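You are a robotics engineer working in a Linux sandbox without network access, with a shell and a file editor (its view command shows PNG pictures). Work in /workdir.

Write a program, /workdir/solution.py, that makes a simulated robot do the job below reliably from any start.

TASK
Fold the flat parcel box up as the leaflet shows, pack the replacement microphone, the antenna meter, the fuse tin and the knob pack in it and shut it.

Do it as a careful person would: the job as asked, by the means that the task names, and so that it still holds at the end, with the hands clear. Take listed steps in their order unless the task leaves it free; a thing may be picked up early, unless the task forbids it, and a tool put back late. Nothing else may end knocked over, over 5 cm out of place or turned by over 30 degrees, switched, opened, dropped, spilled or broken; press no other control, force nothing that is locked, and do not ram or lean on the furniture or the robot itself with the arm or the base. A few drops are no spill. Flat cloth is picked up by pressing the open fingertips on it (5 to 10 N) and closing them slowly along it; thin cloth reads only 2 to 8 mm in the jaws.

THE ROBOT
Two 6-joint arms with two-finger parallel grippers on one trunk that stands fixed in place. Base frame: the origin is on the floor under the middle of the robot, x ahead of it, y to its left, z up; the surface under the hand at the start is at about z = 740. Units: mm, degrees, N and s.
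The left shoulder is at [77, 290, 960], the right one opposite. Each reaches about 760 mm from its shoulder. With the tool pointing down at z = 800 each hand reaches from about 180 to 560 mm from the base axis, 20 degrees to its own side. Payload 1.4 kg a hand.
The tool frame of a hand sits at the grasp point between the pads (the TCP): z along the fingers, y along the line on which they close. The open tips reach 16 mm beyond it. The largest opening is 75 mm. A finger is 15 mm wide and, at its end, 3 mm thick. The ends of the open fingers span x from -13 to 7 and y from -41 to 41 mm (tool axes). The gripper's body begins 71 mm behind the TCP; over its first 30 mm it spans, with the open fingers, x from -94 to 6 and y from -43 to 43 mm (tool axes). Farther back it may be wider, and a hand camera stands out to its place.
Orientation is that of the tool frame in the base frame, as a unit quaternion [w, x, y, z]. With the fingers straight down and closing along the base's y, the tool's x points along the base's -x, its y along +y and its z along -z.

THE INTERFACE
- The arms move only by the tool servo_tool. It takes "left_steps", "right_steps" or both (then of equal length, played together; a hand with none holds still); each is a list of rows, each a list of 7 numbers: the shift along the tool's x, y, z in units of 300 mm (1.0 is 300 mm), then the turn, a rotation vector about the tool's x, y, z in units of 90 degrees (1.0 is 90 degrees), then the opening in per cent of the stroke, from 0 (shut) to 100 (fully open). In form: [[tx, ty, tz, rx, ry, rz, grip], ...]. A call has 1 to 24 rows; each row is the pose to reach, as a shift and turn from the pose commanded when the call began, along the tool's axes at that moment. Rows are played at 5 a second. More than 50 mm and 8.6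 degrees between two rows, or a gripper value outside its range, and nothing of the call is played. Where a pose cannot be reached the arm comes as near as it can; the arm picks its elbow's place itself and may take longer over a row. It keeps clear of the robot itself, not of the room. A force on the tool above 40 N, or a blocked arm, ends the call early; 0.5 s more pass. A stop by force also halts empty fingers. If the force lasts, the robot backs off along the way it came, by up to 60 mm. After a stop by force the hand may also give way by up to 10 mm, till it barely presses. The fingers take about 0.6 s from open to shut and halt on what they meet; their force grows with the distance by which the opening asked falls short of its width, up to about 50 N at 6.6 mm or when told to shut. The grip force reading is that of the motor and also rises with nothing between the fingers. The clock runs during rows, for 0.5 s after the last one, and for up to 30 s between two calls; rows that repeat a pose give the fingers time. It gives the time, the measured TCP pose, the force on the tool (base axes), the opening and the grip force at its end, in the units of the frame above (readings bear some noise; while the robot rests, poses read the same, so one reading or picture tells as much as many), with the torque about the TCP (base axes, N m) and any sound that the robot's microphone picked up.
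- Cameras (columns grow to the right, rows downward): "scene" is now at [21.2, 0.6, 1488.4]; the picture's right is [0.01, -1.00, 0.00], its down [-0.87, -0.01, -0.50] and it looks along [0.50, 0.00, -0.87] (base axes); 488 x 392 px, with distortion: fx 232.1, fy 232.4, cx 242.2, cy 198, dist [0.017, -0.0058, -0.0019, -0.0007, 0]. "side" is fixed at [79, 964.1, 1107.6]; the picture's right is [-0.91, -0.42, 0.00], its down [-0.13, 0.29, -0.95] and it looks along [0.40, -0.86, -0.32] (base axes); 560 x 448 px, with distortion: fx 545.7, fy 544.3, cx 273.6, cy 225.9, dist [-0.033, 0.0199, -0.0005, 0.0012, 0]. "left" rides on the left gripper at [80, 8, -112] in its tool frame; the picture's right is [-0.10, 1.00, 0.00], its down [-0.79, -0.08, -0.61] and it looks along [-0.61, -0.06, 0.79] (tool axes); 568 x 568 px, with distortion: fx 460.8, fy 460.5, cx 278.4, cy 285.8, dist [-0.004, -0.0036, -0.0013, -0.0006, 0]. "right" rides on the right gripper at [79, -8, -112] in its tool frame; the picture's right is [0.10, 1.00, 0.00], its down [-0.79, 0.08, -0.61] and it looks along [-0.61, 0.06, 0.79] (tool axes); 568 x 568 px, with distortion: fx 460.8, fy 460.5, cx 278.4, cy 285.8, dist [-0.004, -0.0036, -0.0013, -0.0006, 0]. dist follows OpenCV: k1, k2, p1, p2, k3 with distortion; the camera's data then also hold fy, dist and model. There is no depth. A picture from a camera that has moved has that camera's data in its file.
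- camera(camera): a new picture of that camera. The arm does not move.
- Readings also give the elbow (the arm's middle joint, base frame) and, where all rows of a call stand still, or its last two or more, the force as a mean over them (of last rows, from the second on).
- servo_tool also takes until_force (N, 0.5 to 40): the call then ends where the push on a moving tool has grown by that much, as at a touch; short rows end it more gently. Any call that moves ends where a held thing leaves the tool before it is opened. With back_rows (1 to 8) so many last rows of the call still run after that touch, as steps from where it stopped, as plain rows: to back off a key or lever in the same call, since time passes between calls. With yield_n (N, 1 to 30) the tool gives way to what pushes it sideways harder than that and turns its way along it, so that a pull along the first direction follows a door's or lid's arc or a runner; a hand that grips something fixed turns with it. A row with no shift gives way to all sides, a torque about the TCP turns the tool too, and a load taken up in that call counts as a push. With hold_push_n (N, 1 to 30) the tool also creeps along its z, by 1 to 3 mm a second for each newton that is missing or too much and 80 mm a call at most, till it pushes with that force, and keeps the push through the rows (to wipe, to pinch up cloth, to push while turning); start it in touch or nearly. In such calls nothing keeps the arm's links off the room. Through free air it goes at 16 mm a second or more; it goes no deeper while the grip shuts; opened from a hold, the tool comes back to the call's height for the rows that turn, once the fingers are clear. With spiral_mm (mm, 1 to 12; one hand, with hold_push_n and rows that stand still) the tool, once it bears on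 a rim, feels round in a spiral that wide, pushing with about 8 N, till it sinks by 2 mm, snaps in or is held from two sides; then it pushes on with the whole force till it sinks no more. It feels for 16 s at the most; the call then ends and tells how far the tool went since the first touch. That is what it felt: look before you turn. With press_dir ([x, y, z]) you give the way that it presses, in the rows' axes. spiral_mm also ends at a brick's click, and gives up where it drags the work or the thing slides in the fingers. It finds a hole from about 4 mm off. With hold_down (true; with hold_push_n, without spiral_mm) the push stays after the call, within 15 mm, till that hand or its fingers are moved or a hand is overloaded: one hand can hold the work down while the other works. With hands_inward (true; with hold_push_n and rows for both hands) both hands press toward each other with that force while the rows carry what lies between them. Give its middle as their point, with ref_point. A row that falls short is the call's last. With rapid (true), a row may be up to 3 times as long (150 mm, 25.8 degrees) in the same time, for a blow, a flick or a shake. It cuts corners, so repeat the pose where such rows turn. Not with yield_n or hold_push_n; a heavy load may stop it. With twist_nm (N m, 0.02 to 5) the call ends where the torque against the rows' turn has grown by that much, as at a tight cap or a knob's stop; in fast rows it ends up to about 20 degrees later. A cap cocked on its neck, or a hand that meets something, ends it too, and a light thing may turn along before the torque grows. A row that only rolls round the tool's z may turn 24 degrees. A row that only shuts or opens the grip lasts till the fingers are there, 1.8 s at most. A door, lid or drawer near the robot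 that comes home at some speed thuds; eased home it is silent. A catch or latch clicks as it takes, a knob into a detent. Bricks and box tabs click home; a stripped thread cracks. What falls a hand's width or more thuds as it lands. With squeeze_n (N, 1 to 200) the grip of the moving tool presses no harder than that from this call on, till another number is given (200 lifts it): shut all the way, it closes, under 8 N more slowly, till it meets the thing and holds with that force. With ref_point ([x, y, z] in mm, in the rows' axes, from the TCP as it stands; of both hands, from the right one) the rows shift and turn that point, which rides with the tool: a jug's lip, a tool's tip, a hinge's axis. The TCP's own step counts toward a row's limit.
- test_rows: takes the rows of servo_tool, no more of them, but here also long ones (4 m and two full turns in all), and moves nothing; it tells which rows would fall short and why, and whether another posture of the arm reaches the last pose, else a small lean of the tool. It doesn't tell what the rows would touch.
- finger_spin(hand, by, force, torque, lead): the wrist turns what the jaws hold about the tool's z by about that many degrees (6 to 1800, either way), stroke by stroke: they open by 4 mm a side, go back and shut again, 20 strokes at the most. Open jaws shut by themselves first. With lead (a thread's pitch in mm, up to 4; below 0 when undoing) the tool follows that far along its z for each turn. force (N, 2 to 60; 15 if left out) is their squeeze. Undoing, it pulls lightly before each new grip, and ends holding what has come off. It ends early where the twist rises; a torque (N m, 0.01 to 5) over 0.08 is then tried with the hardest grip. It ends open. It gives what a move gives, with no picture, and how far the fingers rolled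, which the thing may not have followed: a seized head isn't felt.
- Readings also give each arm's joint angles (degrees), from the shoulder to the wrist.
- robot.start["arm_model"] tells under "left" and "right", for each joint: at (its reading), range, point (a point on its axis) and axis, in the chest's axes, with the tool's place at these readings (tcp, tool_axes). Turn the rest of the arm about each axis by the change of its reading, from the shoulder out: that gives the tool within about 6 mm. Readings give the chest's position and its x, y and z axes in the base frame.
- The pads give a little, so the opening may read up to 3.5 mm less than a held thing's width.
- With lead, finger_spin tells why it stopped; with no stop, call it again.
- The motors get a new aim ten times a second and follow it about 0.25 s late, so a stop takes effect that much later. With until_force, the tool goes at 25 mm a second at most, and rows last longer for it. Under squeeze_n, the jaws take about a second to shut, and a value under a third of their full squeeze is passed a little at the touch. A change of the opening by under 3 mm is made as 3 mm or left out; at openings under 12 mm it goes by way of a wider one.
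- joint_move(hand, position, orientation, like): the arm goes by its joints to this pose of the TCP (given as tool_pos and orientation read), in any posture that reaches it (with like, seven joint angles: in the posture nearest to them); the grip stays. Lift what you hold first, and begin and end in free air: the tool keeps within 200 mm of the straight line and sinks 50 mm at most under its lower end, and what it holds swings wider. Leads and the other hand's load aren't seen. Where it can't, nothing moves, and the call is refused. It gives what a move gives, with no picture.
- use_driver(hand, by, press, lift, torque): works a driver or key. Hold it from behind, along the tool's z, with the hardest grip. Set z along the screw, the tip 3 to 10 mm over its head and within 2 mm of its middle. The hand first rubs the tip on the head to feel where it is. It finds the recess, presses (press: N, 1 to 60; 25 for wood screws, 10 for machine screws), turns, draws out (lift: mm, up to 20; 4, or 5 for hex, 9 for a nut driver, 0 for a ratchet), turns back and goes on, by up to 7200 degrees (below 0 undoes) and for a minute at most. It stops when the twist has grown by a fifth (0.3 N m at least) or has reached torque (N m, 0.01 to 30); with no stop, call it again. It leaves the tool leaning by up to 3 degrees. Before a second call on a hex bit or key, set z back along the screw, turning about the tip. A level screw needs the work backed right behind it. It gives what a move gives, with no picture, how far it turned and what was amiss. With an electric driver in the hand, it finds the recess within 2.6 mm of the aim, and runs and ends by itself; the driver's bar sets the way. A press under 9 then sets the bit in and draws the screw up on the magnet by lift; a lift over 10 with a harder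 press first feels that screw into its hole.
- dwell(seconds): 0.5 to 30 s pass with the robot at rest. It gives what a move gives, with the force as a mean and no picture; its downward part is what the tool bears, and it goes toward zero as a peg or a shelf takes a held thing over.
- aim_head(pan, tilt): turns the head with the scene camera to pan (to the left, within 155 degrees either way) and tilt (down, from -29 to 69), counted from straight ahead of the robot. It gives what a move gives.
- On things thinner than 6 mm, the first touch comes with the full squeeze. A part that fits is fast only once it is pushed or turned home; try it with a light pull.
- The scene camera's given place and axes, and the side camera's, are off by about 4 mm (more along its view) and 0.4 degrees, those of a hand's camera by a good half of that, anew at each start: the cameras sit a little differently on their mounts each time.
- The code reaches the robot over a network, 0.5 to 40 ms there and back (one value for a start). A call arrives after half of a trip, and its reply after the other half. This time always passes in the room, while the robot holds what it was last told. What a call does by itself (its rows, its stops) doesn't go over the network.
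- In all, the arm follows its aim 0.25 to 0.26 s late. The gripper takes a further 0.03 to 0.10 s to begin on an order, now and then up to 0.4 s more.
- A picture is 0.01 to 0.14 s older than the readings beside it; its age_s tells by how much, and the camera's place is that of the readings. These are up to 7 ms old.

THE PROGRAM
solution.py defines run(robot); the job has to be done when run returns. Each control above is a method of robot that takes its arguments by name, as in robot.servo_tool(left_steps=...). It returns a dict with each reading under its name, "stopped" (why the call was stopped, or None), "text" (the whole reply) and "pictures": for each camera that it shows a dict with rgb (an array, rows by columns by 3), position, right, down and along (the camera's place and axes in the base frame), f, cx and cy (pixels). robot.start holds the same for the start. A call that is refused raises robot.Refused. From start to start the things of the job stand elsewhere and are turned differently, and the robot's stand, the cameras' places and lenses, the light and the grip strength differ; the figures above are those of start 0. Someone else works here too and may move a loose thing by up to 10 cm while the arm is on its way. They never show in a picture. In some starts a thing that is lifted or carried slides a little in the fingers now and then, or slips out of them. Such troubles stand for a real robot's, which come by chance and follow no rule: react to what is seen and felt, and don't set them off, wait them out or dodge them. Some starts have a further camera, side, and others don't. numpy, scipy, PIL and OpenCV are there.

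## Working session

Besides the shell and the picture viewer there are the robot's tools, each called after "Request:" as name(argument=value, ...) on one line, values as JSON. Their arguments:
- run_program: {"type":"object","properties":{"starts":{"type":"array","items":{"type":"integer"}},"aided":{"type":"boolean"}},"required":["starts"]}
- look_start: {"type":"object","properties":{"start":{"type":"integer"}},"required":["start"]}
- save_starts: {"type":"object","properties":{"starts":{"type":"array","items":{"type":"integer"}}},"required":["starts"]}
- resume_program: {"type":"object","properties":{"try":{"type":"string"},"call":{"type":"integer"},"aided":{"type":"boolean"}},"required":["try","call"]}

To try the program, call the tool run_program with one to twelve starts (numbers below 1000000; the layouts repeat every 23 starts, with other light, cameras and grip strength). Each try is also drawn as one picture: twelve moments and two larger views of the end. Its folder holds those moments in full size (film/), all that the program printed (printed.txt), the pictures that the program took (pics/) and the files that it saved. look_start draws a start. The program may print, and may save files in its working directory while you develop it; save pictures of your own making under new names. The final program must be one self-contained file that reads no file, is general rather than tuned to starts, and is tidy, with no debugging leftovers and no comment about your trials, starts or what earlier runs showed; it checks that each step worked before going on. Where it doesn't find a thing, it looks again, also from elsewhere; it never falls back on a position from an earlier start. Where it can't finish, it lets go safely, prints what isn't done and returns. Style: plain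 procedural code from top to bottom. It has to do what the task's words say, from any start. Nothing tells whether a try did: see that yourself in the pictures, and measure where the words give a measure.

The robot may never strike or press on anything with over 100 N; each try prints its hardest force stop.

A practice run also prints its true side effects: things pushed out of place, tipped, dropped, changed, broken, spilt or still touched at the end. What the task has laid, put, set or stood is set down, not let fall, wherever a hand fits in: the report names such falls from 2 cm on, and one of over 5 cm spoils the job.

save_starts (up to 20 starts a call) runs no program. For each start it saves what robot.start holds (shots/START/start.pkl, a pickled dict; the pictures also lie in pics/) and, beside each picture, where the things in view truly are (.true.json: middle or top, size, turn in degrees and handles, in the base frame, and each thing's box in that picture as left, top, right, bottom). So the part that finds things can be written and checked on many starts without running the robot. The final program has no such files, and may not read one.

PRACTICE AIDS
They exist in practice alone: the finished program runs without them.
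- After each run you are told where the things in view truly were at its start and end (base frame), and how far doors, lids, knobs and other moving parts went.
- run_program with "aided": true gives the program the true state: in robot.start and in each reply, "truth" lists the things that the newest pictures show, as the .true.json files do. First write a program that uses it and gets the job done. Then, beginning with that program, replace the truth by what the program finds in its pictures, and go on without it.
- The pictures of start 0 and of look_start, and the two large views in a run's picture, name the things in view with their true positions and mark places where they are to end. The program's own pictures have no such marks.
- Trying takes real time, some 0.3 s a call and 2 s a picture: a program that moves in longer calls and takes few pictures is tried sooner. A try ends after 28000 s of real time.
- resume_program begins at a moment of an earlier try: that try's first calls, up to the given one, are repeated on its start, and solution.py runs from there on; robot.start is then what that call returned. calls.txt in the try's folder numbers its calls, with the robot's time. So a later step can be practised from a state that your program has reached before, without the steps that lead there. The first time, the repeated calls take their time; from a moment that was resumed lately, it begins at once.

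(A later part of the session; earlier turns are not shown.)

```bash
cd /workdir && cat src/a_kin.py src/b_move.py src/z_run.py src/dbg.py
```

```text
"""Fold the flat parcel box, pack the four things in it and shut it."""
import re

import cv2
import numpy as np
from scipy.ndimage import gaussian_filter, gaussian_filter1d, map_coordinates
from scipy.optimize import least_squares
from scipy.spatial import cKDTree
from scipy.spatial.transform import Rotation

# ---------------------------------------------------------------- geometry

X, Y, Z = np.eye(3)
DOWN = np.diag([-1., 1., -1.])
SIDE = {'left': 1, 'right': -1}
LIMITS = np.array([[-148, 173], [-88, 118], [24, 175], [-88, 88], [2, 178], [-118, 118]], float)
STIFFNESS = np.array([80., 80, 80, 10, 10, 10])      # N m per radian
FRICTION = np.array([.47, 1.3, .85, .8, .8, .8])     # degrees by which a joint trails its aim
BACKLASH = np.array([.17, 0, 0, .05, .1, .16])
TIP = np.array([.5, 0, 16])                          # middle of the finger ends, tool frame
HULL = np.array([[x, y * s, z] for s in (-1, 1) for x, y, z in
                 [(0, 41, 16), (-94, 62, -52), (7, 62, -52), (98, 26, -100), (-94, 43, -110)]], float)
TABLE = 740.


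def unit(v):
    return np.asarray(v, float) / np.linalg.norm(v)


def turn(vector):
    """Rotation matrix of a rotation vector in degrees."""
    return cv2.Rodrigues(np.radians(np.asarray(vector, float)))[0]


def rot(axis, degrees):
    return turn(unit(axis) * degrees)


def turn_of(R):
    return np.degrees(Rotation.from_matrix(R).as_rotvec())


def frame(z, x):
    """Tool axes with the fingers along z and the camera's side toward x."""
    z = unit(z)
    x = unit(x - z * np.dot(x, z))
    return np.array([x, np.cross(z, x), z]).T


def forward(hand, q):
    """TCP, tool axes, joint places and joint axes at the joint angles q."""
    s = SIDE[hand]
    R = rot(Z, -s * q[0])
    p1 = np.array([60., 300 * s, 960])
    p2 = p1 + R[:, 0] * 20
    axes = [-s * Z, R[:, 1], R[:, 1], R[:, 1]]
    R = R @ rot(Y, q[1])
    p3 = p2 + R[:, 2] * 264
    R = R @ rot(Y, q[2] - 90)
    p4 = p3 + R @ [245, 0, 60]
    R = R @ rot(Y, q[3] - 90)
    p5 = p4 - R[:, 2] * 74
    axes.append(s * R[:, 0])
    R = R @ rot(X, s * (q[4] - 90))
    axes.append(s * R[:, 2])
    R = R @ rot(Z, s * q[5])
    return p5 + R @ [-44, 0, -166.3], R @ DOWN, np.array([p1, p2, p3, p4, p5, p5]), np.array(axes)


def inverse(hand, p, R):
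    """Joint angles for a tool pose, and the room left to the nearest limit (below 0: out of reach)."""
    s = SIDE[hand]
    wrist = p - 44 * R[:, 0] - 166.3 * R[:, 2] - [60, 300 * s, 960]
    azimuth = np.degrees(np.arctan2(wrist[1], wrist[0]))
    M = rot(Z, -azimuth) @ R @ DOWN
    lean = np.degrees(np.arcsin(np.clip(-M[1, 2], -1, 1)))
    pitch = np.degrees(np.arctan2(M[0, 2], M[2, 2]))
    M = rot(X, -lean) @ rot(Y, -pitch) @ M
    r = np.hypot(wrist[0], wrist[1]) - 20 + 74 * np.sin(np.radians(pitch))
    z = wrist[2] + 74 * np.cos(np.radians(pitch))
    span, fore = np.hypot(r, z), np.hypot(245, 60)
    bend = np.arccos(np.clip((span ** 2 - 264 ** 2 - fore ** 2) / (2 * 264 * fore), -1, 1))
    q2 = np.degrees(np.arctan2(r, z) - np.arctan2(fore * np.sin(bend), 264 + fore * np.cos(bend)))
    q3 = np.degrees(bend + np.arctan2(60, 245))
    q = np.array([-s * azimuth, q2, q3, pitch + 180 - q2 - q3, 90 + s * lean,
                  s * np.degrees(np.arctan2(M[1, 0], M[0, 0]))])
    return q, min((q - LIMITS[:, 0]).min(), (LIMITS[:, 1] - q).min(), (260 + fore - span) / 2 - 3)


def balls(hand, q, gap):
    """The arm as a set of balls: their middles and radii."""
    p, R, places, axes = forward(hand, q)
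    tool = lambda *point: p + R @ point
    rods = [(places[1], places[2], 45, 6), (places[2], places[2], 60, 1), (places[2], places[3], 40, 7),
            (places[3], places[4], 38, 3), (places[4], places[4] + axes[4] * SIDE[hand] * 62, 36, 3),
            (tool(-44, 0, -90), tool(-44, 0, -170), 32, 4), (tool(0, 0, -125), tool(82, 0, -118), 22, 4)]
    rods += [(tool(x, -27, -87), tool(x, 27, -87), 21, 3) for x in (-10, -44, -78)]
    for s in (-1, 1):
        rods += [(tool(0, s * gap / 2, 8), tool(-30, s * (gap / 2 + 4), -32), 13, 4),
                 (tool(-8, s * (gap / 2 + 9), -54), tool(-78, s * (gap / 2 + 9), -60), 17, 4)]
    return (np.vstack([np.linspace(a, b, n) for a, b, radius, n in rods]),
            np.concatenate([[radius] * n for a, b, radius, n in rods]))

# ---------------------------------------------------------------- moving

S = {}       # the robot, its newest readings and what is known of the room
ARM = {}     # for each hand: its calibration and what it was last told


class GiveUp(Exception):
    pass


def call(name, **arguments):
    reply = getattr(S['robot'], name)(**arguments)
    S['read'] = {**S['read'], **reply}
    S['clicks'] += str(reply.get('heard')).count('click')
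    return reply


def motors(hand):
    return np.delete(np.array(S['read'][hand + '_joint angles'], float), 2)


def joints(hand):
    return motors(hand) - BACKLASH * np.clip((ARM[hand]['told'] - motors(hand)) / .2, -1, 1)


def opening(hand):
    return S['read'][hand + '_opening']


def true_pose(hand, q):
    p, R = forward(hand, q + ARM[hand]['offset'])[:2]
    return p + ARM[hand]['shift'], R


def solve(hand, p, R):
    """Joint readings at which the tool truly has this pose, and the room to the limits."""
    q, room = inverse(hand, p - ARM[hand]['shift'], R)
    q = q - ARM[hand]['offset']
    return q, min(room + 3, (q - LIMITS[:, 0]).min(), (LIMITS[:, 1] - q).min())


def nearest(hand, p, R, point):
    """Joint readings that bring a tool point to p, with the tool turned as nearly to R as the joints allow."""
    q, room = solve(hand, p - R @ point, R)
    if room > 2:
        return q

    def errors(q):
        at, axes = true_pose(hand, q)
        return np.r_[at + axes @ point - p, turn_of(axes @ R.T) / 4]

    offset = ARM[hand]['offset']
    low, high = LIMITS[:, 0] + np.maximum(2, -1 - offset), LIMITS[:, 1] - np.maximum(2, offset - 1)
    fit = least_squares(errors, np.clip(q, low + .1, high - .1), bounds=(low, high))
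    S['eased'] = max(S.get('eased', 0), 4 * np.abs(fit.fun).max())
    if np.abs(fit.fun).max() > 4:
        raise GiveUp('a pose is out of the %s arm\'s reach' % hand)
    return fit.x


def where(hand, point=TIP):
    p, R = true_pose(hand, joints(hand))
    return p + R @ point


def arm_gap(readings, gaps):
    """The room between the two arms at these joint readings and openings."""
    (a, r), (b, s) = (balls(hand, readings[hand] + ARM[hand]['offset'], gaps[hand]) for hand in SIDE)
    apart = a[:, None] - b + ARM['left']['shift'] - ARM['right']['shift']
    return (np.linalg.norm(apart, axis=2) - r[:, None] - s).min()


def yielding(hand, q, force, point):
    """By how many degrees the soft joints must be overdriven to push with this force at a tool point."""
    p, R, places, axes = forward(hand, q)
    return np.degrees((np.cross(p + R @ point - places, force) * axes).sum(1) / 1000 / STIFFNESS)


def take_over(hand):
    """Start planning from where the arm stands."""
    q = motors(hand)
    ARM[hand].update(q=q, told=q, way=np.zeros(6), push=np.zeros(6), force=np.zeros(3))


def anchor(hand):
    """After a stop it is not known what the arm was last told: tell it to stay where it is."""
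    arm, read = ARM[hand], S['read']
    arm['told'] = motors(hand)
    try:
        call('joint_move', hand=hand, position=read[hand + '_tool_pos'], orientation=read[hand + '_orientation'],
             like=read[hand + '_joint angles'])
    except S['robot'].Refused as reason:
        print('   anchor refused', reason)


def begin(robot):
    S.update(robot=robot, read=dict(robot.start), clicks=0, gains={}, items={},
             fold={name: 0. for name in PANELS if name != 'base'})
    for hand in SIDE:
        ARM[hand] = dict(offset=np.zeros(6), shift=np.zeros(3), mount=np.zeros(6), grip=100.,
                         lead=FRICTION.copy(), sag=np.zeros(6))
        take_over(hand)


def aim(hand, q, push, grip):
    """One row: the joint aims that bring the arm to q against its friction."""
    arm = ARM[hand]
    arm['way'] = np.clip(arm['way'] + (q + push - arm['q'] - arm['push']) / .15, -1, 1)
    arm.update(q=q, push=push)
    told = q + arm['lead'] * arm['way'] + arm['sag'] + push
    return np.clip(told, LIMITS[:, 0] + .7, LIMITS[:, 1] - .7), grip, q


def plan(hand, stops, point=TIP, step=35., angle=7., gap=None, force=(0, 0, 0), rest=0, rows=1):
    """Rows that carry a tool point in straight lines through stops, each a place and tool axes."""
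    arm = ARM[hand]
    p0, R0 = true_pose(hand, arm['q'])
    p0, push0, poses = p0 + R0 @ point, arm['push'], []
    for p, R in stops:
        p, R = p0 if p is None else p, R0 if R is None else R
        spin = turn_of(R0.T @ R)
        n = int(np.ceil(max(np.linalg.norm(p - p0) / step, np.linalg.norm(spin) / angle, rows)))
        poses += [(p0 + (p - p0) * i / n, R0 @ turn(spin * i / n)) for i in range(1, n + 1)]
        p0, R0 = p, R
    path = [nearest(hand, p, R, point) for p, R in poses]
    grip = arm['grip'] if gap is None else gap / .75
    aims, arm['force'] = [], np.array(force, float)
    for i, q in enumerate(path):
        share = min(1., (i + 1) / min(len(path), max(rows, 3)))
        push = push0 * (1 - share) + yielding(hand, q, arm['force'], point) * share
        aims.append(aim(hand, q, push, grip))
    return aims + aims[-1:] * rest


def reached(hand, aims, remark):
    """The joint aims that are in force after one of these rows fell short."""
    row, short, angle = map(float, re.search(r'\(row (\d+).*?by ([\d.]+) mm and ([\d.]+)', remark).groups())
    a, b = aims[int(row) - 1:int(row) + 1]
    (p0, R0), (p1, R1) = forward(hand, a)[:2], forward(hand, b)[:2]
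    length = np.linalg.norm(p1 - p0) + 3 * np.linalg.norm(turn_of(R0.T @ R1))
    return b + (a - b) * min(1., (short + 3 * angle) / max(length, 1e-6))


def play(plans, **options):
    """Play the rows of one hand or of both. Tells whether all of them ran."""
    queue = {hand: [] for hand in plans}
    last = {hand: ARM[hand]['told'] for hand in plans}
    for i in range(max(map(len, plans.values()))):
        rows = {hand: plans[hand][min(i, len(plans[hand]) - 1)] for hand in plans}
        room = arm_gap({hand: rows[hand][2] if hand in rows else ARM[hand]['q'] for hand in SIDE},
                       {hand: max(rows[hand][1] * .75 if hand in rows else 0, opening(hand)) for hand in SIDE})
        S['room'] = min(S.get('room', 999), room)
        if room < 0:
            for hand in plans:
                ARM[hand]['q'] = motors(hand)
            raise GiveUp('the arms would touch')
        pairs = [(forward(hand, last[hand]), forward(hand, rows[hand][0])) for hand in plans]
        n = int(max(max(np.linalg.norm(b[0] - a[0]) / 44, np.linalg.norm(turn_of(a[1].T @ b[1])) / 7.8)
                    for a, b in pairs)) + 1
        for hand, (q, grip, _) in rows.items():
            queue[hand] += [(last[hand] + (q - last[hand]) * j / n, grip) for j in range(1, n + 1)]
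            last[hand] = q
    for first in range(0, max(map(len, queue.values())), 20):
        steps, aims = {}, {hand: [ARM[hand]['told']] for hand in plans}
        for hand in plans:
            p0, R0 = forward(hand, ARM[hand]['told'])[:2]
            steps[hand + '_steps'] = []
            for q, grip in queue[hand][first:first + 20]:
                p, R = forward(hand, q)[:2]
                row = [*R0.T @ (p - p0) / 300, *turn_of(R0.T @ R) / 90, np.clip(grip, 0, 100)]
                steps[hand + '_steps'].append([float(value) for value in row])
                ARM[hand].update(told=q, grip=grip)
                aims[hand].append(q)
        reply = call('servo_tool', **steps, **options)
        short = {key.split()[0]: remark for key, remark in reply.items() if 'out of reach' in key}
        if reply['stopped'] or short:
            for hand in plans:
                take_over(hand)
                if hand in short:
                    ARM[hand]['told'] = reached(hand, aims[hand], short[hand])
            for hand in SIDE if reply['stopped'] else []:
                anchor(hand)
                if ARM[hand]['force'].any():
                    move(hand, (None, None), force=ARM[hand]['force'], rows=3)
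            return False
    return True


def move(hand, *stops, squeeze=None, **how):
    return play({hand: plan(hand, stops, **how)}, **({'squeeze_n': squeeze} if squeeze else {}))


def steer(hand, stop, point=TIP, most=6., **how):
    """A short move against a springy load: what the arm falls short by raises the push of the next one."""
    arm = ARM[hand]
    move(hand, stop, point=point, force=arm['force'], **how)
    p, R = true_pose(hand, arm['q'])
    miss = p + R @ point - where(hand, point)
    p, R, places, axes = forward(hand, arm['q'])
    levers = np.cross(axes, p + R @ point - places)
    give = levers.T @ (levers / STIFFNESS[:, None]) / 1000
    force = arm['force'] + .7 * np.linalg.solve(give + np.eye(3) * .7, miss)
    arm['force'] = force * min(1., most / max(np.linalg.norm(force), 1e-9))
    return miss


def sweep_joints(hand, goal, gap=None):
    """Rows that go to these joint readings by the joints."""
    arm = ARM[hand]
    grip, arm['force'] = arm['grip'] if gap is None else gap / .75, np.zeros(3)
    path = np.linspace(arm['q'], goal, int(np.abs(goal - arm['q']).max() / 7) + 2)
    return [aim(hand, q, np.zeros(6), grip) for q in path[1:]]


def settle(hand, point=TIP, within=1.):
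    """In free air, learn the joints' friction and sag till the arm stands where it should."""
    arm = ARM[hand]
    play({hand: [aim(hand, arm['q'], arm['push'], arm['grip'])]})
    for _ in range(4):
        p, R = true_pose(hand, arm['q'])
        miss = arm['q'] - joints(hand)
        if np.linalg.norm(p + R @ point - where(hand, point)) < within and np.abs(miss).max() < .45:
            break
        off = np.abs(miss) > [.09, .09, .09, .17, .17, .25]
        lesson = np.clip(miss, -.6, .6) * (np.abs(arm['way']) > .9) * off
        arm['lead'] = np.clip(arm['lead'] + lesson * arm['way'] / 2, .6 * FRICTION, 1.5 * FRICTION)
        arm['sag'] = np.clip(arm['sag'] + lesson / 2, -1.2, 1.2)
        arm['way'] = np.where(off, np.sign(miss), arm['way'])
        play({hand: [aim(hand, arm['q'], arm['push'], arm['grip'])] * 2})



# ---------------------------------------------------------------- the job

def get_ready():
    survey()
    foot = np.interp([60, 300], S['leaflet'][:, 1], S['leaflet'][:, 0]).min()
    S.update(work=np.array([np.clip(foot - 180, 384, 396), 175, 0.]), packed=set())


def withdraw():
    """Set down whatever is held, open the fingers and take the hands away."""
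    for hand in SIDE:
        try:
            if where(hand)[2] < TABLE + 130 or opening(hand) < 12:
                let_go(hand, min(75, opening(hand) + 25))
            park(hand)
        except (GiveUp, S['robot'].Refused) as reason:
            print('The %s hand could not be taken away: %s.' % (hand, reason))


STEPS = [(get_ready, 'finding the box'), (clear_table, 'making room'), (fold_sides, 'folding the sides'),
         (fold_ears, 'folding the ears'), (fold_front, 'folding the front wall'), (fold_lid, 'folding the lid'),
         (pack, 'packing'), (shut_lid, 'shutting the box')]


def run(robot):
    begin(robot)
    for index, (step, title) in enumerate(STEPS):
        try:
            step()
        except (GiveUp, robot.Refused) as reason:
            print('Stopped because %s. Not done: %s.' % (reason, ', '.join(title for _, title in STEPS[index:])))
            break
    withdraw()

# ---- dev helpers
import pickle, os, time, sys
np.set_printoptions(precision=1, suppress=True, linewidth=200)
LOG = []; CALLS = []; TRUTH = {}; SHOWN = {}
START = int(os.getcwd().split('start')[-1].split('_')[0]) if 'start' in os.getcwd() else -1
import builtins, glob, traceback
def print(*a, **k):
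    with open('log.txt', 'a') as f: builtins.print(*a, file=f)
_call = call
def call(name, **a):
    r = _call(name, **a); S['n'] = S.get('n', 0) + 1
    for t in r.get('truth', []): TRUTH[t['name'].replace('flat parcel box', '').strip() or 'box'] = dict(t, at=S['read']['t'])
    if name == 'servo_tool':
        CALLS.append({h: (ARM[h]['told'], ARM[h]['q'], ARM[h]['way'], joints(h), r[h + '_wrist_force'], r[h + '_moment'], ARM[h]['push']) for h in SIDE})
    extra = [(k, v) for k, v in r.items() if not any(w in k for w in ('tool_pos', 'orientation', 'force', 'moment', 'opening', 'joint', 'elbow', 'chest', 'head', 'truth', 'pictures', 'text', 'stopped', 'taken', 'so far')) and k != 't']
    if extra or r['stopped']: print('  NOTE', S['n'], r['stopped'], extra)
    if name == 'camera':
        c = a['camera']
        if c in r['pictures']: LOG.append(dict(n=S['n'], cam=c, pic=r['pictures'][c], q={h: joints(h) for h in SIDE}, op={h: opening(h) for h in SIDE}, arm=pickle.loads(pickle.dumps(ARM)), truth=dict(TRUTH), tag=S.get('tag'), gains=S['gains'], box=pickle.loads(pickle.dumps(S.get('box'))), fold=dict(S.get('fold', {}))))
    return r
def dump():
    pickle.dump(LOG, open('log.pkl', 'wb')); pickle.dump(CALLS, open('calls.pkl', 'wb'))
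def mark(name):
    pickle.dump(({k: v for k, v in S.items() if k != 'robot'}, ARM, TRUTH), open('ck_%s.pkl' % name, 'wb')); print('MARK', name, 'call', S['n'], 't', S['read']['t'])
def restore(robot, path):
    s, a, t = pickle.load(open(path, 'rb')); t = {k: dict(v, at=0) for k, v in t.items()}; S.update(s); ARM.update(a); TRUTH.update(t); S['robot'] = robot
    for h in SIDE: ARM[h].setdefault('force', np.zeros(3))
def ang():
    s = ' '.join(''.join(w[0] for w in k.split()).upper() + '=%d' % t['now'] + ('' if t['at'] > S['read']['t'] - .45 else '?') for k, t in sorted(TRUTH.items()) if 'now' in t and abs(t['now'] - SHOWN.get(k, 0)) > 1.2)
    for k, t in TRUTH.items():
        if 'now' in t and abs(t['now'] - SHOWN.get(k, 0)) > 1.2: SHOWN[k] = t['now']
    if 'box' in TRUTH:
        t = TRUTH['box']; s += ' box %s %d %d' % (np.round(t['centre']).astype(int).tolist(), t['yaw'], t['tilt'])
    return s
def st(h, tag='', point=TIP):
    c, B = place(0, 0, 0), heading()
    p, R = true_pose(h, joints(h)); w, Rw = true_pose(h, ARM[h]['q']); r = S['read']
    print(f"[{S['n']}] {tag} {h[0]}", B.T @ (p + R @ point - c), 'e', B.T @ (p + R @ point - w - Rw @ point), 'r', B.T @ turn_of(R @ Rw.T), 'f', B.T @ ARM[h]['force'], 'op', r[h + '_opening'], r[h + '_gripper_force'], ang(), 'ROOM %d' % S['room'] if S.get('room', 99) < 40 else ''); S['room'] = 99
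def peek(tag=None):
    S['tag'] = tag
    call('camera', camera='scene')
    try: call('camera', camera='side')
    except Exception: pass
    S['tag'] = None
def true_box():
    P = {'left side': (-96.5, 0), 'right side': (96.5, 0), 'front wall': (0, -79), 'back wall': (0, 79)}
    n = TRUTH['box']['at']
    A = [(0, 0)] + [P[k] for k in P if k in TRUTH and TRUTH[k]['at'] > n - 2]; B = [TRUTH['box']['centre'][:2]] + [TRUTH[k]['pivot'][:2] for k in P if k in TRUTH and TRUTH[k]['at'] > n - 2]
    A = np.array(A, float); B = np.array(B, float)
    return least_squares(lambda x: np.r_[(A @ rot(Z, x[2])[:2, :2].T + x[:2] - B).ravel(), x[2] - TRUTH['box']['yaw']], np.r_[B[0], TRUTH['box']['yaw']]).x
TNAMES = {'front': 'front wall', 'top': 'wall top', 'inner': 'inner wall', 'back': 'back wall', 'lid': 'lid', 'flap': 'lid flap'}
for _e, _n in (('near', 'left'), ('far', 'right')):
    TNAMES.update({_e + ' side': _n + ' side', _e + ' wing': _n + ' lid wing', _e + ' front ear': _n + ' front ear', _e + ' back ear': _n + ' back ear'})
def true_fold(T=None):
    T = T or TRUTH
    f = {k: T.get(v, {}).get('now', 0.) for k, v in TNAMES.items()}
    n = T['box']['at']; fresh = [k for k in ('back', 'lid', 'flap', 'near wing', 'far wing') if TNAMES[k] in T and T[TNAMES[k]]['at'] > n - 2]
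    stale = [k for k in ('back', 'lid') if k not in fresh]
    if stale and fresh:
        pose = np.r_[T['box']['centre'][:2], T['box']['yaw']]; old = np.array([S.get('fold', f)[k] for k in stale])
        def err(x):
            g = {**f, **dict(zip(stale, x))}; out = []
            for k in fresh:
                o = np.array(PANELS[k][3]); R, t = folded(k, g)
                out.append(to_room(R @ np.r_[(o.min(0) + o.max(0)) / 2, 0] + t, pose) - T[TNAMES[k]]['centre'])
            return np.r_[np.ravel(out), (x - old) / 15]
        f.update(zip(stale, least_squares(err, old).x))
    return f

def short(k): return ''.join(w[0] for w in k.split()).upper() if ' ' in k else k
def seen(camera, fit, ranges):
    if LOG: LOG[-1].update(ranges=dict(ranges), items=dict(S['items']))
    if not fit: return print('   look', S['n'], camera, 'NO FIT', ranges)
    s = '   look %d %s moved %s share %.2f n %d' % (S['n'], camera, fit['pose'] - S['box'], fit['share'], fit['count'])
    if 'box' in TRUTH:
        s += ' err %s' % (fit['pose'] - true_box()); t = true_fold()
    for k in ranges:
        s += ' %s %.0f%s u%.1f s%.1f' % (short(k), fit['fold'][k], '/%.0f' % t[k] if 'box' in TRUTH else '', fit['unsure'][k], fit['shares'][k])
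    print(s)
TITEMS = {'microphone': 'replacement microphone'}
def true_item(name):
    t = TRUTH.get(TITEMS.get(name, name))
    return None if t is None else np.r_[t['centre'][:2], t['yaw'] + 90]
def sighted(name, best, found, score):
    t = true_item(best)
    if LOG: LOG[-1].update(item=name, items=dict(S['items']))
    print('   sight', S['n'], name, '' if best == name else 'IS ' + best, found, 'score %.2f' % score, '' if t is None else 'err %s' % np.r_[(found - t)[:2], (found[2] - t[2] + 90) % 180 - 90])
def run(robot):
    begin(robot); first = 0; S['n'] = 0; note = 'DONE'
    if robot.start['t'] > 1:
        for path in sorted(glob.glob('/workdir/runs/*_start%d/ck_*.pkl' % START))[::-1]:
            s = pickle.load(open(path, 'rb'))[0]
            if abs(s['read']['t'] - robot.start['t']) < .35 and 'next' in s:
                restore(robot, path); first = [f.__name__ for f, _ in STEPS].index(S['next']); print('resumed', path); break
        else: raise Exception('no checkpoint')
    if first and 'AFTER' in globals(): AFTER()
    try:
        for step, title in STEPS[first:]:
            S['next'] = step.__name__
            if S['n']: mark(step.__name__)
            if step.__name__ == globals().get('UNTIL'): note = 'UNTIL'; break
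            step()
            if step is get_ready: print('scene', S['box'], 'table', np.array(S['table']), 'leaflet', S['leaflet'].ravel(), 'work', S['work'])
    except Exception as e:
        note = 'FAILED in %s: %r' % (S['next'], e); print(traceback.format_exc())
        try: peek('fail')
        except Exception: pass
    try:
        if note == 'DONE': withdraw(); peek('end')
    except Exception: print(traceback.format_exc())
    SHOWN.clear(); print(note, ang()); builtins.print(note, 't', S['read']['t'], 'calls', S['n'])
    dump()
```

```bash
cd /workdir && cat src/cc_track.py src/f_lid.py
```

```text
# ---------------------------------------------------------------- following the box as it is folded

NAMES = list(PANELS)
CUT, CREASE, SLOT = range(3)


def outline_marks():
    """Points on the panels' edges: panel, kind, place on the flat blank and outward normal."""
    rows = [(0, SLOT, u * e, -71.4, 0, 1) for u in range(40, 68, 6) for e in (-1, 1)]
    for index, (name, (parent, point, axis, outline)) in enumerate(PANELS.items()):
        corners = np.array(outline, float)
        hinges = [(other, np.array(panel[1]), np.array(panel[2])) for other, panel in PANELS.items()
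                  if name in (other, panel[0]) and panel[0]]
        for a, b in zip(corners, np.roll(corners, -1, 0)):
            length = np.linalg.norm(b - a)
            normal = np.array([b[1] - a[1], a[0] - b[0]]) / max(length, 1e-9)
            normal *= np.sign(cv2.contourArea(corners.astype(np.float32), True))
            for share in (np.arange(int(length / 6)) + .5) / max(int(length / 6), 1) if length > 9 else []:
                p = a + (b - a) * share
                on = [other for other, at, axis in hinges if abs((p - at) @ axis[::-1]) < .1
                      and cv2.pointPolygonTest(np.array(PANELS[other][3], np.float32), tuple(p), True) > -.2]
                if on in ([], [name]):
                    rows.append((index, CREASE if on else CUT, *p, *normal))
    rows = np.array(rows)
    level = np.zeros((len(rows), 1))
    return rows[:, 0].astype(int), rows[:, 1], np.c_[rows[:, 2:4], level], np.c_[rows[:, 4:], level]


MARK_PANEL, MARK_KIND, MARK_POINT, MARK_NORMAL = outline_marks()
STENCILS = [cv2.fillPoly(np.zeros((700, 700), np.uint8), [np.round(np.array(panel[3]) + 350).astype(np.int32)], 1)
            for panel in PANELS.values()]


def panel_frames(pose, fold):
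    """For every panel, the turn and shift from the flat blank to its place in the room."""
    frames = {'base': (heading(pose), to_room(1.5 * Z, pose))}
    for name, (parent, point, axis, outline) in list(PANELS.items())[1:]:
        R, shift = frames[parent]
        bend, point = turn(np.r_[axis, 0] * fold[name]), np.r_[point, 0]
        frames[name] = R @ bend, shift + R @ (point - bend @ point)
    return [np.array(part) for part in zip(*frames.values())]


def lay(frames, panels, points, shifted=True):
    return np.einsum('nij,nj->ni', frames[0][panels], points) + shifted * frames[1][panels]


def covered(picture):
    """Where the robot's own hands and arms hide the room in a picture."""
    mask = np.zeros(picture['light'].shape, np.uint8)
    for hand, (q, gap) in picture['arms'].items():
        if hand == picture['name']:
            mount = hand_mount(hand, ARM[hand]['mount'])
            finger = [(17, -7, 3), (-20, -36, 9), (-54, -62, 23), (-72, -62, 23)]
            for s in (-1, 1):
                for pair in zip(finger[:-1], finger[1:]):
                    corners = [(x, s * (gap / 2 + y), z) for z, back, thick in pair for x in (7, back) for y in (0, thick)]
                    cv2.fillConvexPoly(mask, cv2.convexHull(project(picture, np.array(corners), mount).astype(np.int32)), 1)
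            mask[int(picture['cy']) + 134:] = 1
        else:
            middles, radii = balls(hand, q + ARM[hand]['offset'], gap)
            middles = middles + ARM[hand]['shift']
            depths = (middles - picture['camera'][0]) @ picture['camera'][1][:, 2]
            for at, radius, depth in zip(project(picture, middles).astype(int), radii, depths):
                if depth > 40:
                    cv2.circle(mask, tuple(at.tolist()), int((radius + 5) * picture['f'] / depth), 1, -1)
    return cv2.dilate(mask, np.ones((9, 9) if picture['name'] in SIDE else (3, 3)))


def visible_marks(picture, camera, frames, fold, chosen):
    """Of the chosen marks, those in sight: their numbers, places on the blank, pixels, directions and looks."""
    index = np.nonzero(chosen)[0]
    panels, kinds, outward = MARK_PANEL[index], MARK_KIND[index], MARK_NORMAL[index]
    eyes = np.einsum('nji,nj->ni', frames[0], camera[0] - frames[1])
    faces = np.sign(eyes[:, 2])
    parents = np.array([NAMES.index(panel[0] or 'base') for panel in PANELS.values()])[panels]
    half = np.radians([fold.get(name, 0.) for name in NAMES])[panels, None] / 2
    inside = (faces[panels] > 0) & (faces[parents] > 0)
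    crease = kinds == CREASE
    flat = crease & (np.abs(half[:, 0]) < .1) & (faces[panels] == faces[parents])
    bisector = np.cos(half) * Z - np.sin(half) * outward
    offset = np.where(crease[:, None], bisector * np.where(inside[:, None], 1 / np.cos(np.minimum(half, 1)), -1),
                      faces[panels, None] * Z)
    points = MARK_POINT[index] + 1.5 * offset
    places = lay(frames, panels, points)
    rays = np.einsum('mji,nj->mni', frames[0], places - camera[0])
    share = -eyes[:, 2, None] / np.where(np.abs(rays[..., 2]) < 1e-6, 1e-6, rays[..., 2])
    hits = np.clip(eyes[:, None, :2] + share[..., None] * rays[..., :2] + 350.5, 0, 699).astype(int)
    hidden = np.zeros(len(index), bool)
    for panel, stencil in enumerate(STENCILS):
        hidden |= ((stencil[hits[panel, :, 1], hits[panel, :, 0]] > 0) & (share[panel] > 0) & (panels != panel)
                   & ((1 - share[panel]) * np.linalg.norm(rays[panel], axis=1) > 1) & ~(crease & (parents == panel)))
    at = project(picture, places, camera)
    tangent = project(picture, lay(frames, panels, points + np.cross(Z, outward)), camera) - at
    scale = np.linalg.norm(tangent, axis=1, keepdims=True) + 1e-9
    across = tangent[:, ::-1] * [1, -1] / scale
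    away = np.where((crease & ~flat)[:, None], -bisector, outward)
    across *= np.sign(((project(picture, lay(frames, panels, points + away), camera) - at) * across).sum(1) + 1e-9)[:, None]
    band = ((project(picture, lay(frames, panels, points - 3 * offset), camera) - at) * across).sum(1)
    keep = ~hidden & in_view(picture, at) & (sample(picture['hidden'], at) == 0) & ((places - camera[0]) @ camera[1][:, 2] > 30)
    parts = dict(index=index, points=points, at=at, across=across, band=np.maximum(band, 0) * (kinds == CUT),
                 line=flat | (kinds == SLOT), rim=(kinds == CUT) | (crease & (faces[panels] != faces[parents])),
                 length=3 * scale[:, 0])
    return {key: part[keep] for key, part in parts.items()}


def profiles(picture, marks, reach):
    """How much the picture looks like each mark's edge, at every half pixel across it."""
    s = np.arange(-reach - 5, reach + 5.1, .5)
    along = marks['across'][:, ::-1] * [1, -1] * np.clip(marks['length'], 1.5, 8)[:, None]
    strip = (marks['at'][:, None, None] + marks['across'][:, None, None] * s[:, None, None]
             + along[:, None, None] * np.linspace(-1, 1, 5)[:, None])
    outer = strip + (marks['across'] * marks['band'][:, None])[:, None, None]
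    slope = lambda key, pixels: gaussian_filter1d(sample(picture[key], pixels).mean(-1), 1.5, order=1) * 2
    step = (np.tanh(np.abs(slope('light', strip)) / .08) + np.tanh(np.abs(slope('light', outer)) / .08)) / 2
    rim = np.tanh(np.maximum(-slope('brown', outer), 0) / .08)
    line = np.tanh(np.maximum(gaussian_filter1d(sample(picture['light'], strip).mean(-1), 4, order=2), 0) / .0012)
    score = np.where(marks['line'][:, None], .7 * line, .7 * step + rim * marks['rim'][:, None]) - .25
    score[sample(picture['hidden'], strip[:, :, 2]) > 0] = 0
    return s[10:-10], score[:, 10:-10]


RIMS = [np.c_[points, np.zeros(len(points))] for points in (
    np.vstack([np.linspace(a, b, int(np.linalg.norm(np.subtract(b, a)) / 15) + 1, endpoint=False)
               for a, b in zip(panel[3], panel[3][1:] + panel[3][:1])]) for panel in PANELS.values())]


def moved_by(creases):
    """Which marks lie on panels that these creases move."""
    def hangs(name):
        return name in creases or (name != 'base' and hangs(PANELS[name][0]))
    return np.array([hangs(name) for name in NAMES])[MARK_PANEL]


def likeness(picture, camera, pose, fold, chosen, weight):
    """How well the box, so placed and folded, explains the edges and the card's colour in a picture."""
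    frames = panel_frames(pose, fold)
    marks = visible_marks(picture, camera, frames, fold, chosen)
    score = 0.
    if len(marks['at']):
        s, found = profiles(picture, marks, 4 if picture['name'] in SIDE else 1)
        found = ((found + .25) * np.exp(-.5 * (s / s[-1]) ** 2)).max(1)
        score = weight * np.where(MARK_KIND[marks['index']] == CUT, np.interp(found, (.15, .55, 1.4), (-1.5, 0, 1)),
                                  np.interp(found, (.05, .28, 1.2), (-1, 0, 1))).sum()
    shrink = len(picture['card']) / len(picture['light'])
    shape = np.zeros(picture['card'].shape, np.uint8)
    for R, shift, rim in zip(*frames, RIMS):
        pixels = (project(picture, rim @ R.T + shift, camera) + .5) * shrink - .5
        cv2.fillPoly(shape, [np.round(pixels * 8).astype(np.int32)], 1, shift=3)
    return score + (.15 if shrink < 1 else .3) * picture['card'][shape > 0].sum()


def shift_box(picture, pose, fold, chosen, spread):
    """The pose within some spread of the given one at which most of the box's edges fall on the picture's."""
    camera, frames = picture['camera'], panel_frames(pose, fold)
    marks = visible_marks(picture, camera, frames, fold, chosen)
    if len(marks['at']) < 12:
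        return pose
    places = lay(frames, MARK_PANEL[marks['index']], marks['points'])
    middle = places.mean(0)
    slopes = np.array([((project(picture, places + step, camera) - marks['at']) * marks['across']).sum(1)
                       for step in (X, Y, np.radians(np.cross(Z, places - middle)))])
    steps = np.linspace(-2.5, 2.5, 31) * spread
    trials = np.stack(np.meshgrid(steps, steps, steps[::3] / 5), -1).reshape(-1, 3)
    s, found = profiles(picture, marks, int(min(np.abs(trials @ slopes).max(), 80)) + 2)
    found = gaussian_filter1d(found, max(1., np.abs(slopes[:2]).mean() * spread / 4))
    cells = np.clip(np.round((trials @ slopes - s[0]) * 2).astype(int), 0, len(s) - 1)
    score = found[np.arange(len(found)), cells].sum(1) - ((trials * [1, 1, 5] / spread) ** 2).sum(1)
    dx, dy, spin = trials[score.argmax()]
    return np.r_[(rot(Z, spin) @ (to_room(0 * Z, pose) - middle) + middle)[:2] + [dx, dy], pose[2] + spin]


def scan_creases(picture, camera, pose, fold, ranges):
    """The angles within these ranges that fit best. A crease and the one that hangs on it are tried together."""
    fold = dict(fold)
    for name in [name for name in NAMES if name in ranges]:
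        group = [name] + [other for other in ranges if (name, other) in (('back', 'lid'), ('front', 'inner'))]
        chosen = moved_by(group)
        spans = [ranges[key] for key in group]
        for count in (9, 7, 7) if len(group) > 1 else (int(np.ptp(spans) / 2) + 3, 5):
            grids = [np.linspace(*span, count) for span in spans]
            trials = np.stack(np.meshgrid(*grids), -1).reshape(-1, len(group))
            if len(group) > 1 and name == 'back':
                trials[:, 1] -= trials[:, 0] - trials[:, 0].mean()
            weight = min(1., 2.5 / (grids[0][1] - grids[0][0])) ** 2
            scores = [likeness(picture, camera, pose, {**fold, **dict(zip(group, trial))}, chosen, weight)
                      - 1e-3 * np.abs(trial - [fold[key] for key in group]).sum() for trial in trials]
            best = trials[np.argmax(scores)]
            spans = [(angle - 1.3 * (grid[1] - grid[0]), angle + 1.3 * (grid[1] - grid[0])) for angle, grid in zip(best, grids)]
        fold.update(zip(group, best))
    return fold


def fit_box(picture, pose, fold, ranges, spread):
    """Fit the box's pose and its creases' angles to a picture."""
    loose = [name for name in NAMES if name in ranges or (abs(fold.get(name, 0)) > 5 and name not in ('top', 'inner'))]
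    before = np.r_[pose, 0, 0, 0, [fold[name] for name in loose]]
    doubt = np.r_[spread, spread, spread / 5, 2, .6, .6, [np.ptp(ranges[name]) / 3 if name in ranges else 1.5 for name in loose]]
    unpack = lambda x: (nudged(picture['camera'], np.r_[0, 0, x[3:6], 0]), x[:3], {**fold, **dict(zip(loose, x[6:]))})
    x = before.copy()
    x[:3] = shift_box(picture, pose, fold, ~moved_by(ranges), spread)
    scale = 1. if picture['name'] in SIDE else .4
    for attempt in range(2):
        angles = scan_creases(picture, *unpack(x), ranges)
        x[6:] = [angles[name] for name in loose]
        for reach in 7 * scale, 4 * scale, 3 * scale:
            camera, at, angles = unpack(x)
            marks = visible_marks(picture, camera, panel_frames(at, angles), angles, MARK_PANEL >= 0)
            if len(marks['at']) < 10:
                return None
            s, found = profiles(picture, marks, round(reach))
            k = (found * np.exp(-.5 * (s / reach) ** 2)).argmax(1)
            strength = np.clip(found[np.arange(len(k)), k], 0, 1)
            seen = marks['at'] + marks['across'] * s[k, None]

            def errors(x):
                camera, at, angles = unpack(x)
                places = lay(panel_frames(at, angles), MARK_PANEL[marks['index']], marks['points'])
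                misses = ((project(picture, places, camera) - seen) * marks['across']).sum(1) / scale / 1.5
                return np.r_[np.arcsinh(misses) * np.sqrt(strength) / 2, (x - before) / doubt]

            fit = least_squares(errors, x, max_nfev=8)
            x = fit.x
    camera, at, angles = unpack(x)
    matched = found[:, np.abs(s) <= 2 * scale].max(1) > .15
    unsure = np.sqrt(np.diag(np.linalg.inv(fit.jac.T @ fit.jac)))
    shares = {name: matched[moved_by([name])[marks['index']]] for name in ranges}
    return dict(pose=at, fold=angles, camera=camera, lift=x[3], share=matched.mean(), count=matched.sum(),
                unsure=dict(zip(loose, unsure[6:]), pose=unsure[:2].max()),
                shares={name: part.sum() / max(len(part), 6) for name, part in shares.items()})


# ---------------------------------------------------------------- the lid

STATIONS = {'lid': (402, 77, 8), 'wings': (405, 70, 27), 'flap': (405, 110, -3), 'shut': (393, 66, 5)}
LID_GRIP = ([-15, 319, 0], [.34, -.94, 0], -X)      # on the flat blank: the place, the fingers' way, the camera's side
FLAP_GRIP = ([-22, 319, 0], [.5, -.866, 0], -X)


def wall_pose():
    return front_pose(-75.8, 42, 0)


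def carry_box(station):
    """Slide the box by its front wall to a station and press it onto the table there."""
    hand = 'right'
    park('left')
    if ARM[hand]['force'].any():
        move(hand, (where(hand), None), rows=3)
    else:
        grab(hand, wall_pose, 45, {}, 9, 40)
    before, stops = S['box'].copy(), []
    slip = where(hand) - wall_pose()[0]
    for share in np.linspace(0, 1, 9)[1:]:
        S['box'] = before + (STATIONS[station] - before) * share
        p, R = wall_pose()
        stops.append((p + slip, R))
    move(hand, *stops, step=12, angle=3)
    settle(hand, within=2)
    move(hand, (None, None), force=(0, 0, -12), rows=5)
    st(hand, 'carried')


def lid_ranges(*names):
    return {key: span for name in ('back', 'lid') + names for key, span in about(name, 16).items()}


def take(name, grip, gap, ranges, **angles):
    grab('left', lambda: on_panel(name, *grip, **angles), gap, ranges, back=60)
    S['fold'].update(angles)


def bend(name, grip, angles, force=(0, 0, 0)):
    """Move the panel in the left hand's fingers so that the creases come to these angles."""
    start = {key: S['fold'][key] for key in angles}
    count = int(max(abs(angles[key] - start[key]) for key in angles) / 5) + 1
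    stops = [on_panel(name, *grip, **{key: start[key] + (angles[key] - start[key]) * i / count for key in angles})
             for i in range(1, count + 1)]
    move('left', *stops, step=14, force=force)
    S['fold'].update(angles)


def raise_lid():
    """Lift the lid by its flap, crease the back wall and then the lid."""
    hand = 'left'
    pinch_up('flap', (-10, 288.3, 0), (0, 1, 0), (-1, 0, 0), 53, 27, back=12)
    take('flap', LID_GRIP, 46, about('flap', 12), flap=46)
    bend('flap', LID_GRIP, dict(back=20, flap=35, lid=3))
    for back, lid, flap in (45, 6, 22), (70, 9, 10), (90, 14, 0):
        bend('flap', LID_GRIP, dict(back=back, flap=flap, lid=lid), 2 * rot(way(1, 0, 0), back) @ way(0, 1, 0))
    move(hand, (None, None), force=way(0, -1.2, 2), rest=2)
    call('dwell', seconds=4)
    st(hand, 'back set')
    ARM[hand]['force'] = way(0, -.5, -6)
    for back, lid, flap in (82, 22, 3), (76, 27, 6), (66, 36, 8), (56, 46, 10), (48, 54, 10), (44, 58, 10), (44, 58, 10):
        S['fold'].update(back=back, lid=lid, flap=flap)
        steer(hand, on_panel('flap', *LID_GRIP), most=14, step=5, rows=3)
        st(hand, 'lid')
    call('dwell', seconds=4)
    bend('flap', LID_GRIP, dict(back=45, lid=28, flap=15))
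    let_go(hand)
    inspect(hand, {'back': (5, 70), 'lid': (0, 60), 'flap': (-10, 50)})
    if S['fold']['back'] < 22 or S['fold']['lid'] < 10:
        raise GiveUp('the lid does not stay up')


def fold_wing(e):
    hand, name = 'left', ENDS[e] + ' wing'
    grip = ([e * 133, 247, 0], -Y, -e * X)
    for most in (156, 160, 163):
        now = int(S['fold'][name])
        first = max(range(now, now + 40, 2), key=lambda a: min(4, room_at(hand, *on_panel(name, *grip, **{name: a}))))
        take(name, grip, 66 if now < 40 else 44, lid_ranges(), **{name: first})
        for back, lid, angle in (50, 24, max(80, first)), (55, 26, 130), (58, 28, most):
            bend(name, grip, {'back': back, 'lid': lid, name: angle})
        call('dwell', seconds=4)
        st(hand, 'wing')
        held = opening(hand) > 1.2
        bend(name, grip, {'back': 45, 'lid': 22, name: springs_to(most)})
        let_go(hand)
        inspect(hand, {name: (0, 115), **lid_ranges()})
        if held and S['fold'][name] > 68:
            S['fold'][name] = 88
            return
    raise GiveUp('the %s does not stay in' % name)


def fold_flap():
    hand = 'left'
    for _ in range(3):
        take('flap', FLAP_GRIP, 66, {**lid_ranges(), **about('flap', 25)})
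        bend('flap', FLAP_GRIP, dict(back=20, flap=max(50, S['fold']['flap']), lid=24))
        bend('flap', FLAP_GRIP, dict(back=13, flap=104, lid=24), way(0, 3, 1))
        call('dwell', seconds=4)
        st(hand, 'flap')
        bend('flap', FLAP_GRIP, dict(back=30, lid=30, flap=58))
        let_go(hand)
        inspect(hand, {**lid_ranges(), 'flap': (0, 80)})
        if S['fold']['flap'] > 40:
            return
    raise GiveUp('the flap does not stay in')


def fold_lid():
    carry_box('lid')
    raise_lid()
    carry_box('wings')
    for e in ENDS:
        fold_wing(e)
    carry_box('flap')
    fold_flap()
    carry_box('shut')
    let_go('right', 36, 60)


def lid_pose(back, lid, s, aside=0.):
    """The left hand's pose with its shut fingertips on the outside of the lid, s from its crease."""
    p = on_panel('lid', [0, 140.2 + s, -3.5 - aside], -Y, -X, back=back, lid=lid)[0]
    lean = np.interp(back + lid, (50, 100, 180), (70, 45, 35))
    return p, rot(way(0, 1, 0), -28) @ tilted(way(-1, 0, 0), way(0, 1, 0), lean)


def flap_pose(lid, flap, aside=0.):
    """The right hand's pose with the side of its shut fingers at the flap's edge."""
    edge = on_panel('flap', [0, 341.3, 0], -Y, -X, back=90, lid=lid, flap=flap)[0]
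    return edge + way(0, -5 - aside, -12), front_pose(0, 0, 6)[1]


def shut_lid():
    """The left hand brings the lid over while the right one steadies the box and then tucks the flap in."""
    hand = 'left'
    move('right', approach('right', lambda: front_pose(-92, 50, 40, 0), 40, 0, {}), step=10)
    settle('right', within=2)
    move('right', front_pose(-82.5, 50, 40, 0), step=3)
    st('right', 'stop')
    behind = lambda: lid_pose(S['fold']['back'], S['fold']['lid'], 25, 8)
    p, R = behind()
    travel(hand, p - 45 * R[:, 2], R, 0)
    move(hand, behind(), step=10)
    settle(hand, within=2)
    back, lid = S['fold']['back'], S['fold']['lid']
    for share in np.linspace(0, 1, 6):
        steer(hand, lid_pose(back + (90 - back) * share, lid + 9 * share, 25), step=8)
    st(hand, 'raise')
    for angle, s in zip(np.linspace(lid + 9, 58, 6), (28, 40, 55, 70, 85, 95)):
        steer(hand, lid_pose(90, angle, s), step=6)
    st(hand, 'lid')
    S['fold'].update(back=90, lid=58)
    move('right', front_pose(-125, 60, 40, 0), flap_pose(58, S['fold']['flap'], 35), step=12)
    settle('right', within=3)
    look('right', {**about('lid', 12), **about('flap', 20)}, 3)
    flap = S['fold']['flap']
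    move('right', flap_pose(58, flap, 8), step=12)
    for angle in np.linspace(flap, 106, 7):
        steer('right', flap_pose(58, angle), step=4)
    st('right', 'flap')
    for lid in 62, 66, 70, 74:
        steer(hand, lid_pose(90, lid, 95), step=4)
        steer('right', front_pose(-66, 77, 6, 0), step=4)
    st(hand, 'in')
    S['fold'].update(lid=74, flap=99)
    move('right', front_pose(-120, 82, 15, 0), step=8)
    look('right', {**about('lid', 14), 'flap': (30, 115)}, 3)
    for lid in 80, 85, 88, 90, 90:
        steer(hand, lid_pose(90, lid, 100), most=12, step=4)
        st(hand, 'down')
    call('dwell', seconds=4)
    S['fold'].update(lid=90, flap=90)
    lift_off(hand)
    park('right')
    inspect(hand, {'lid': (60, 100)})
    st(hand, 'shut')
    if S['fold']['lid'] < 84:
        raise GiveUp('the lid does not stay shut')
```

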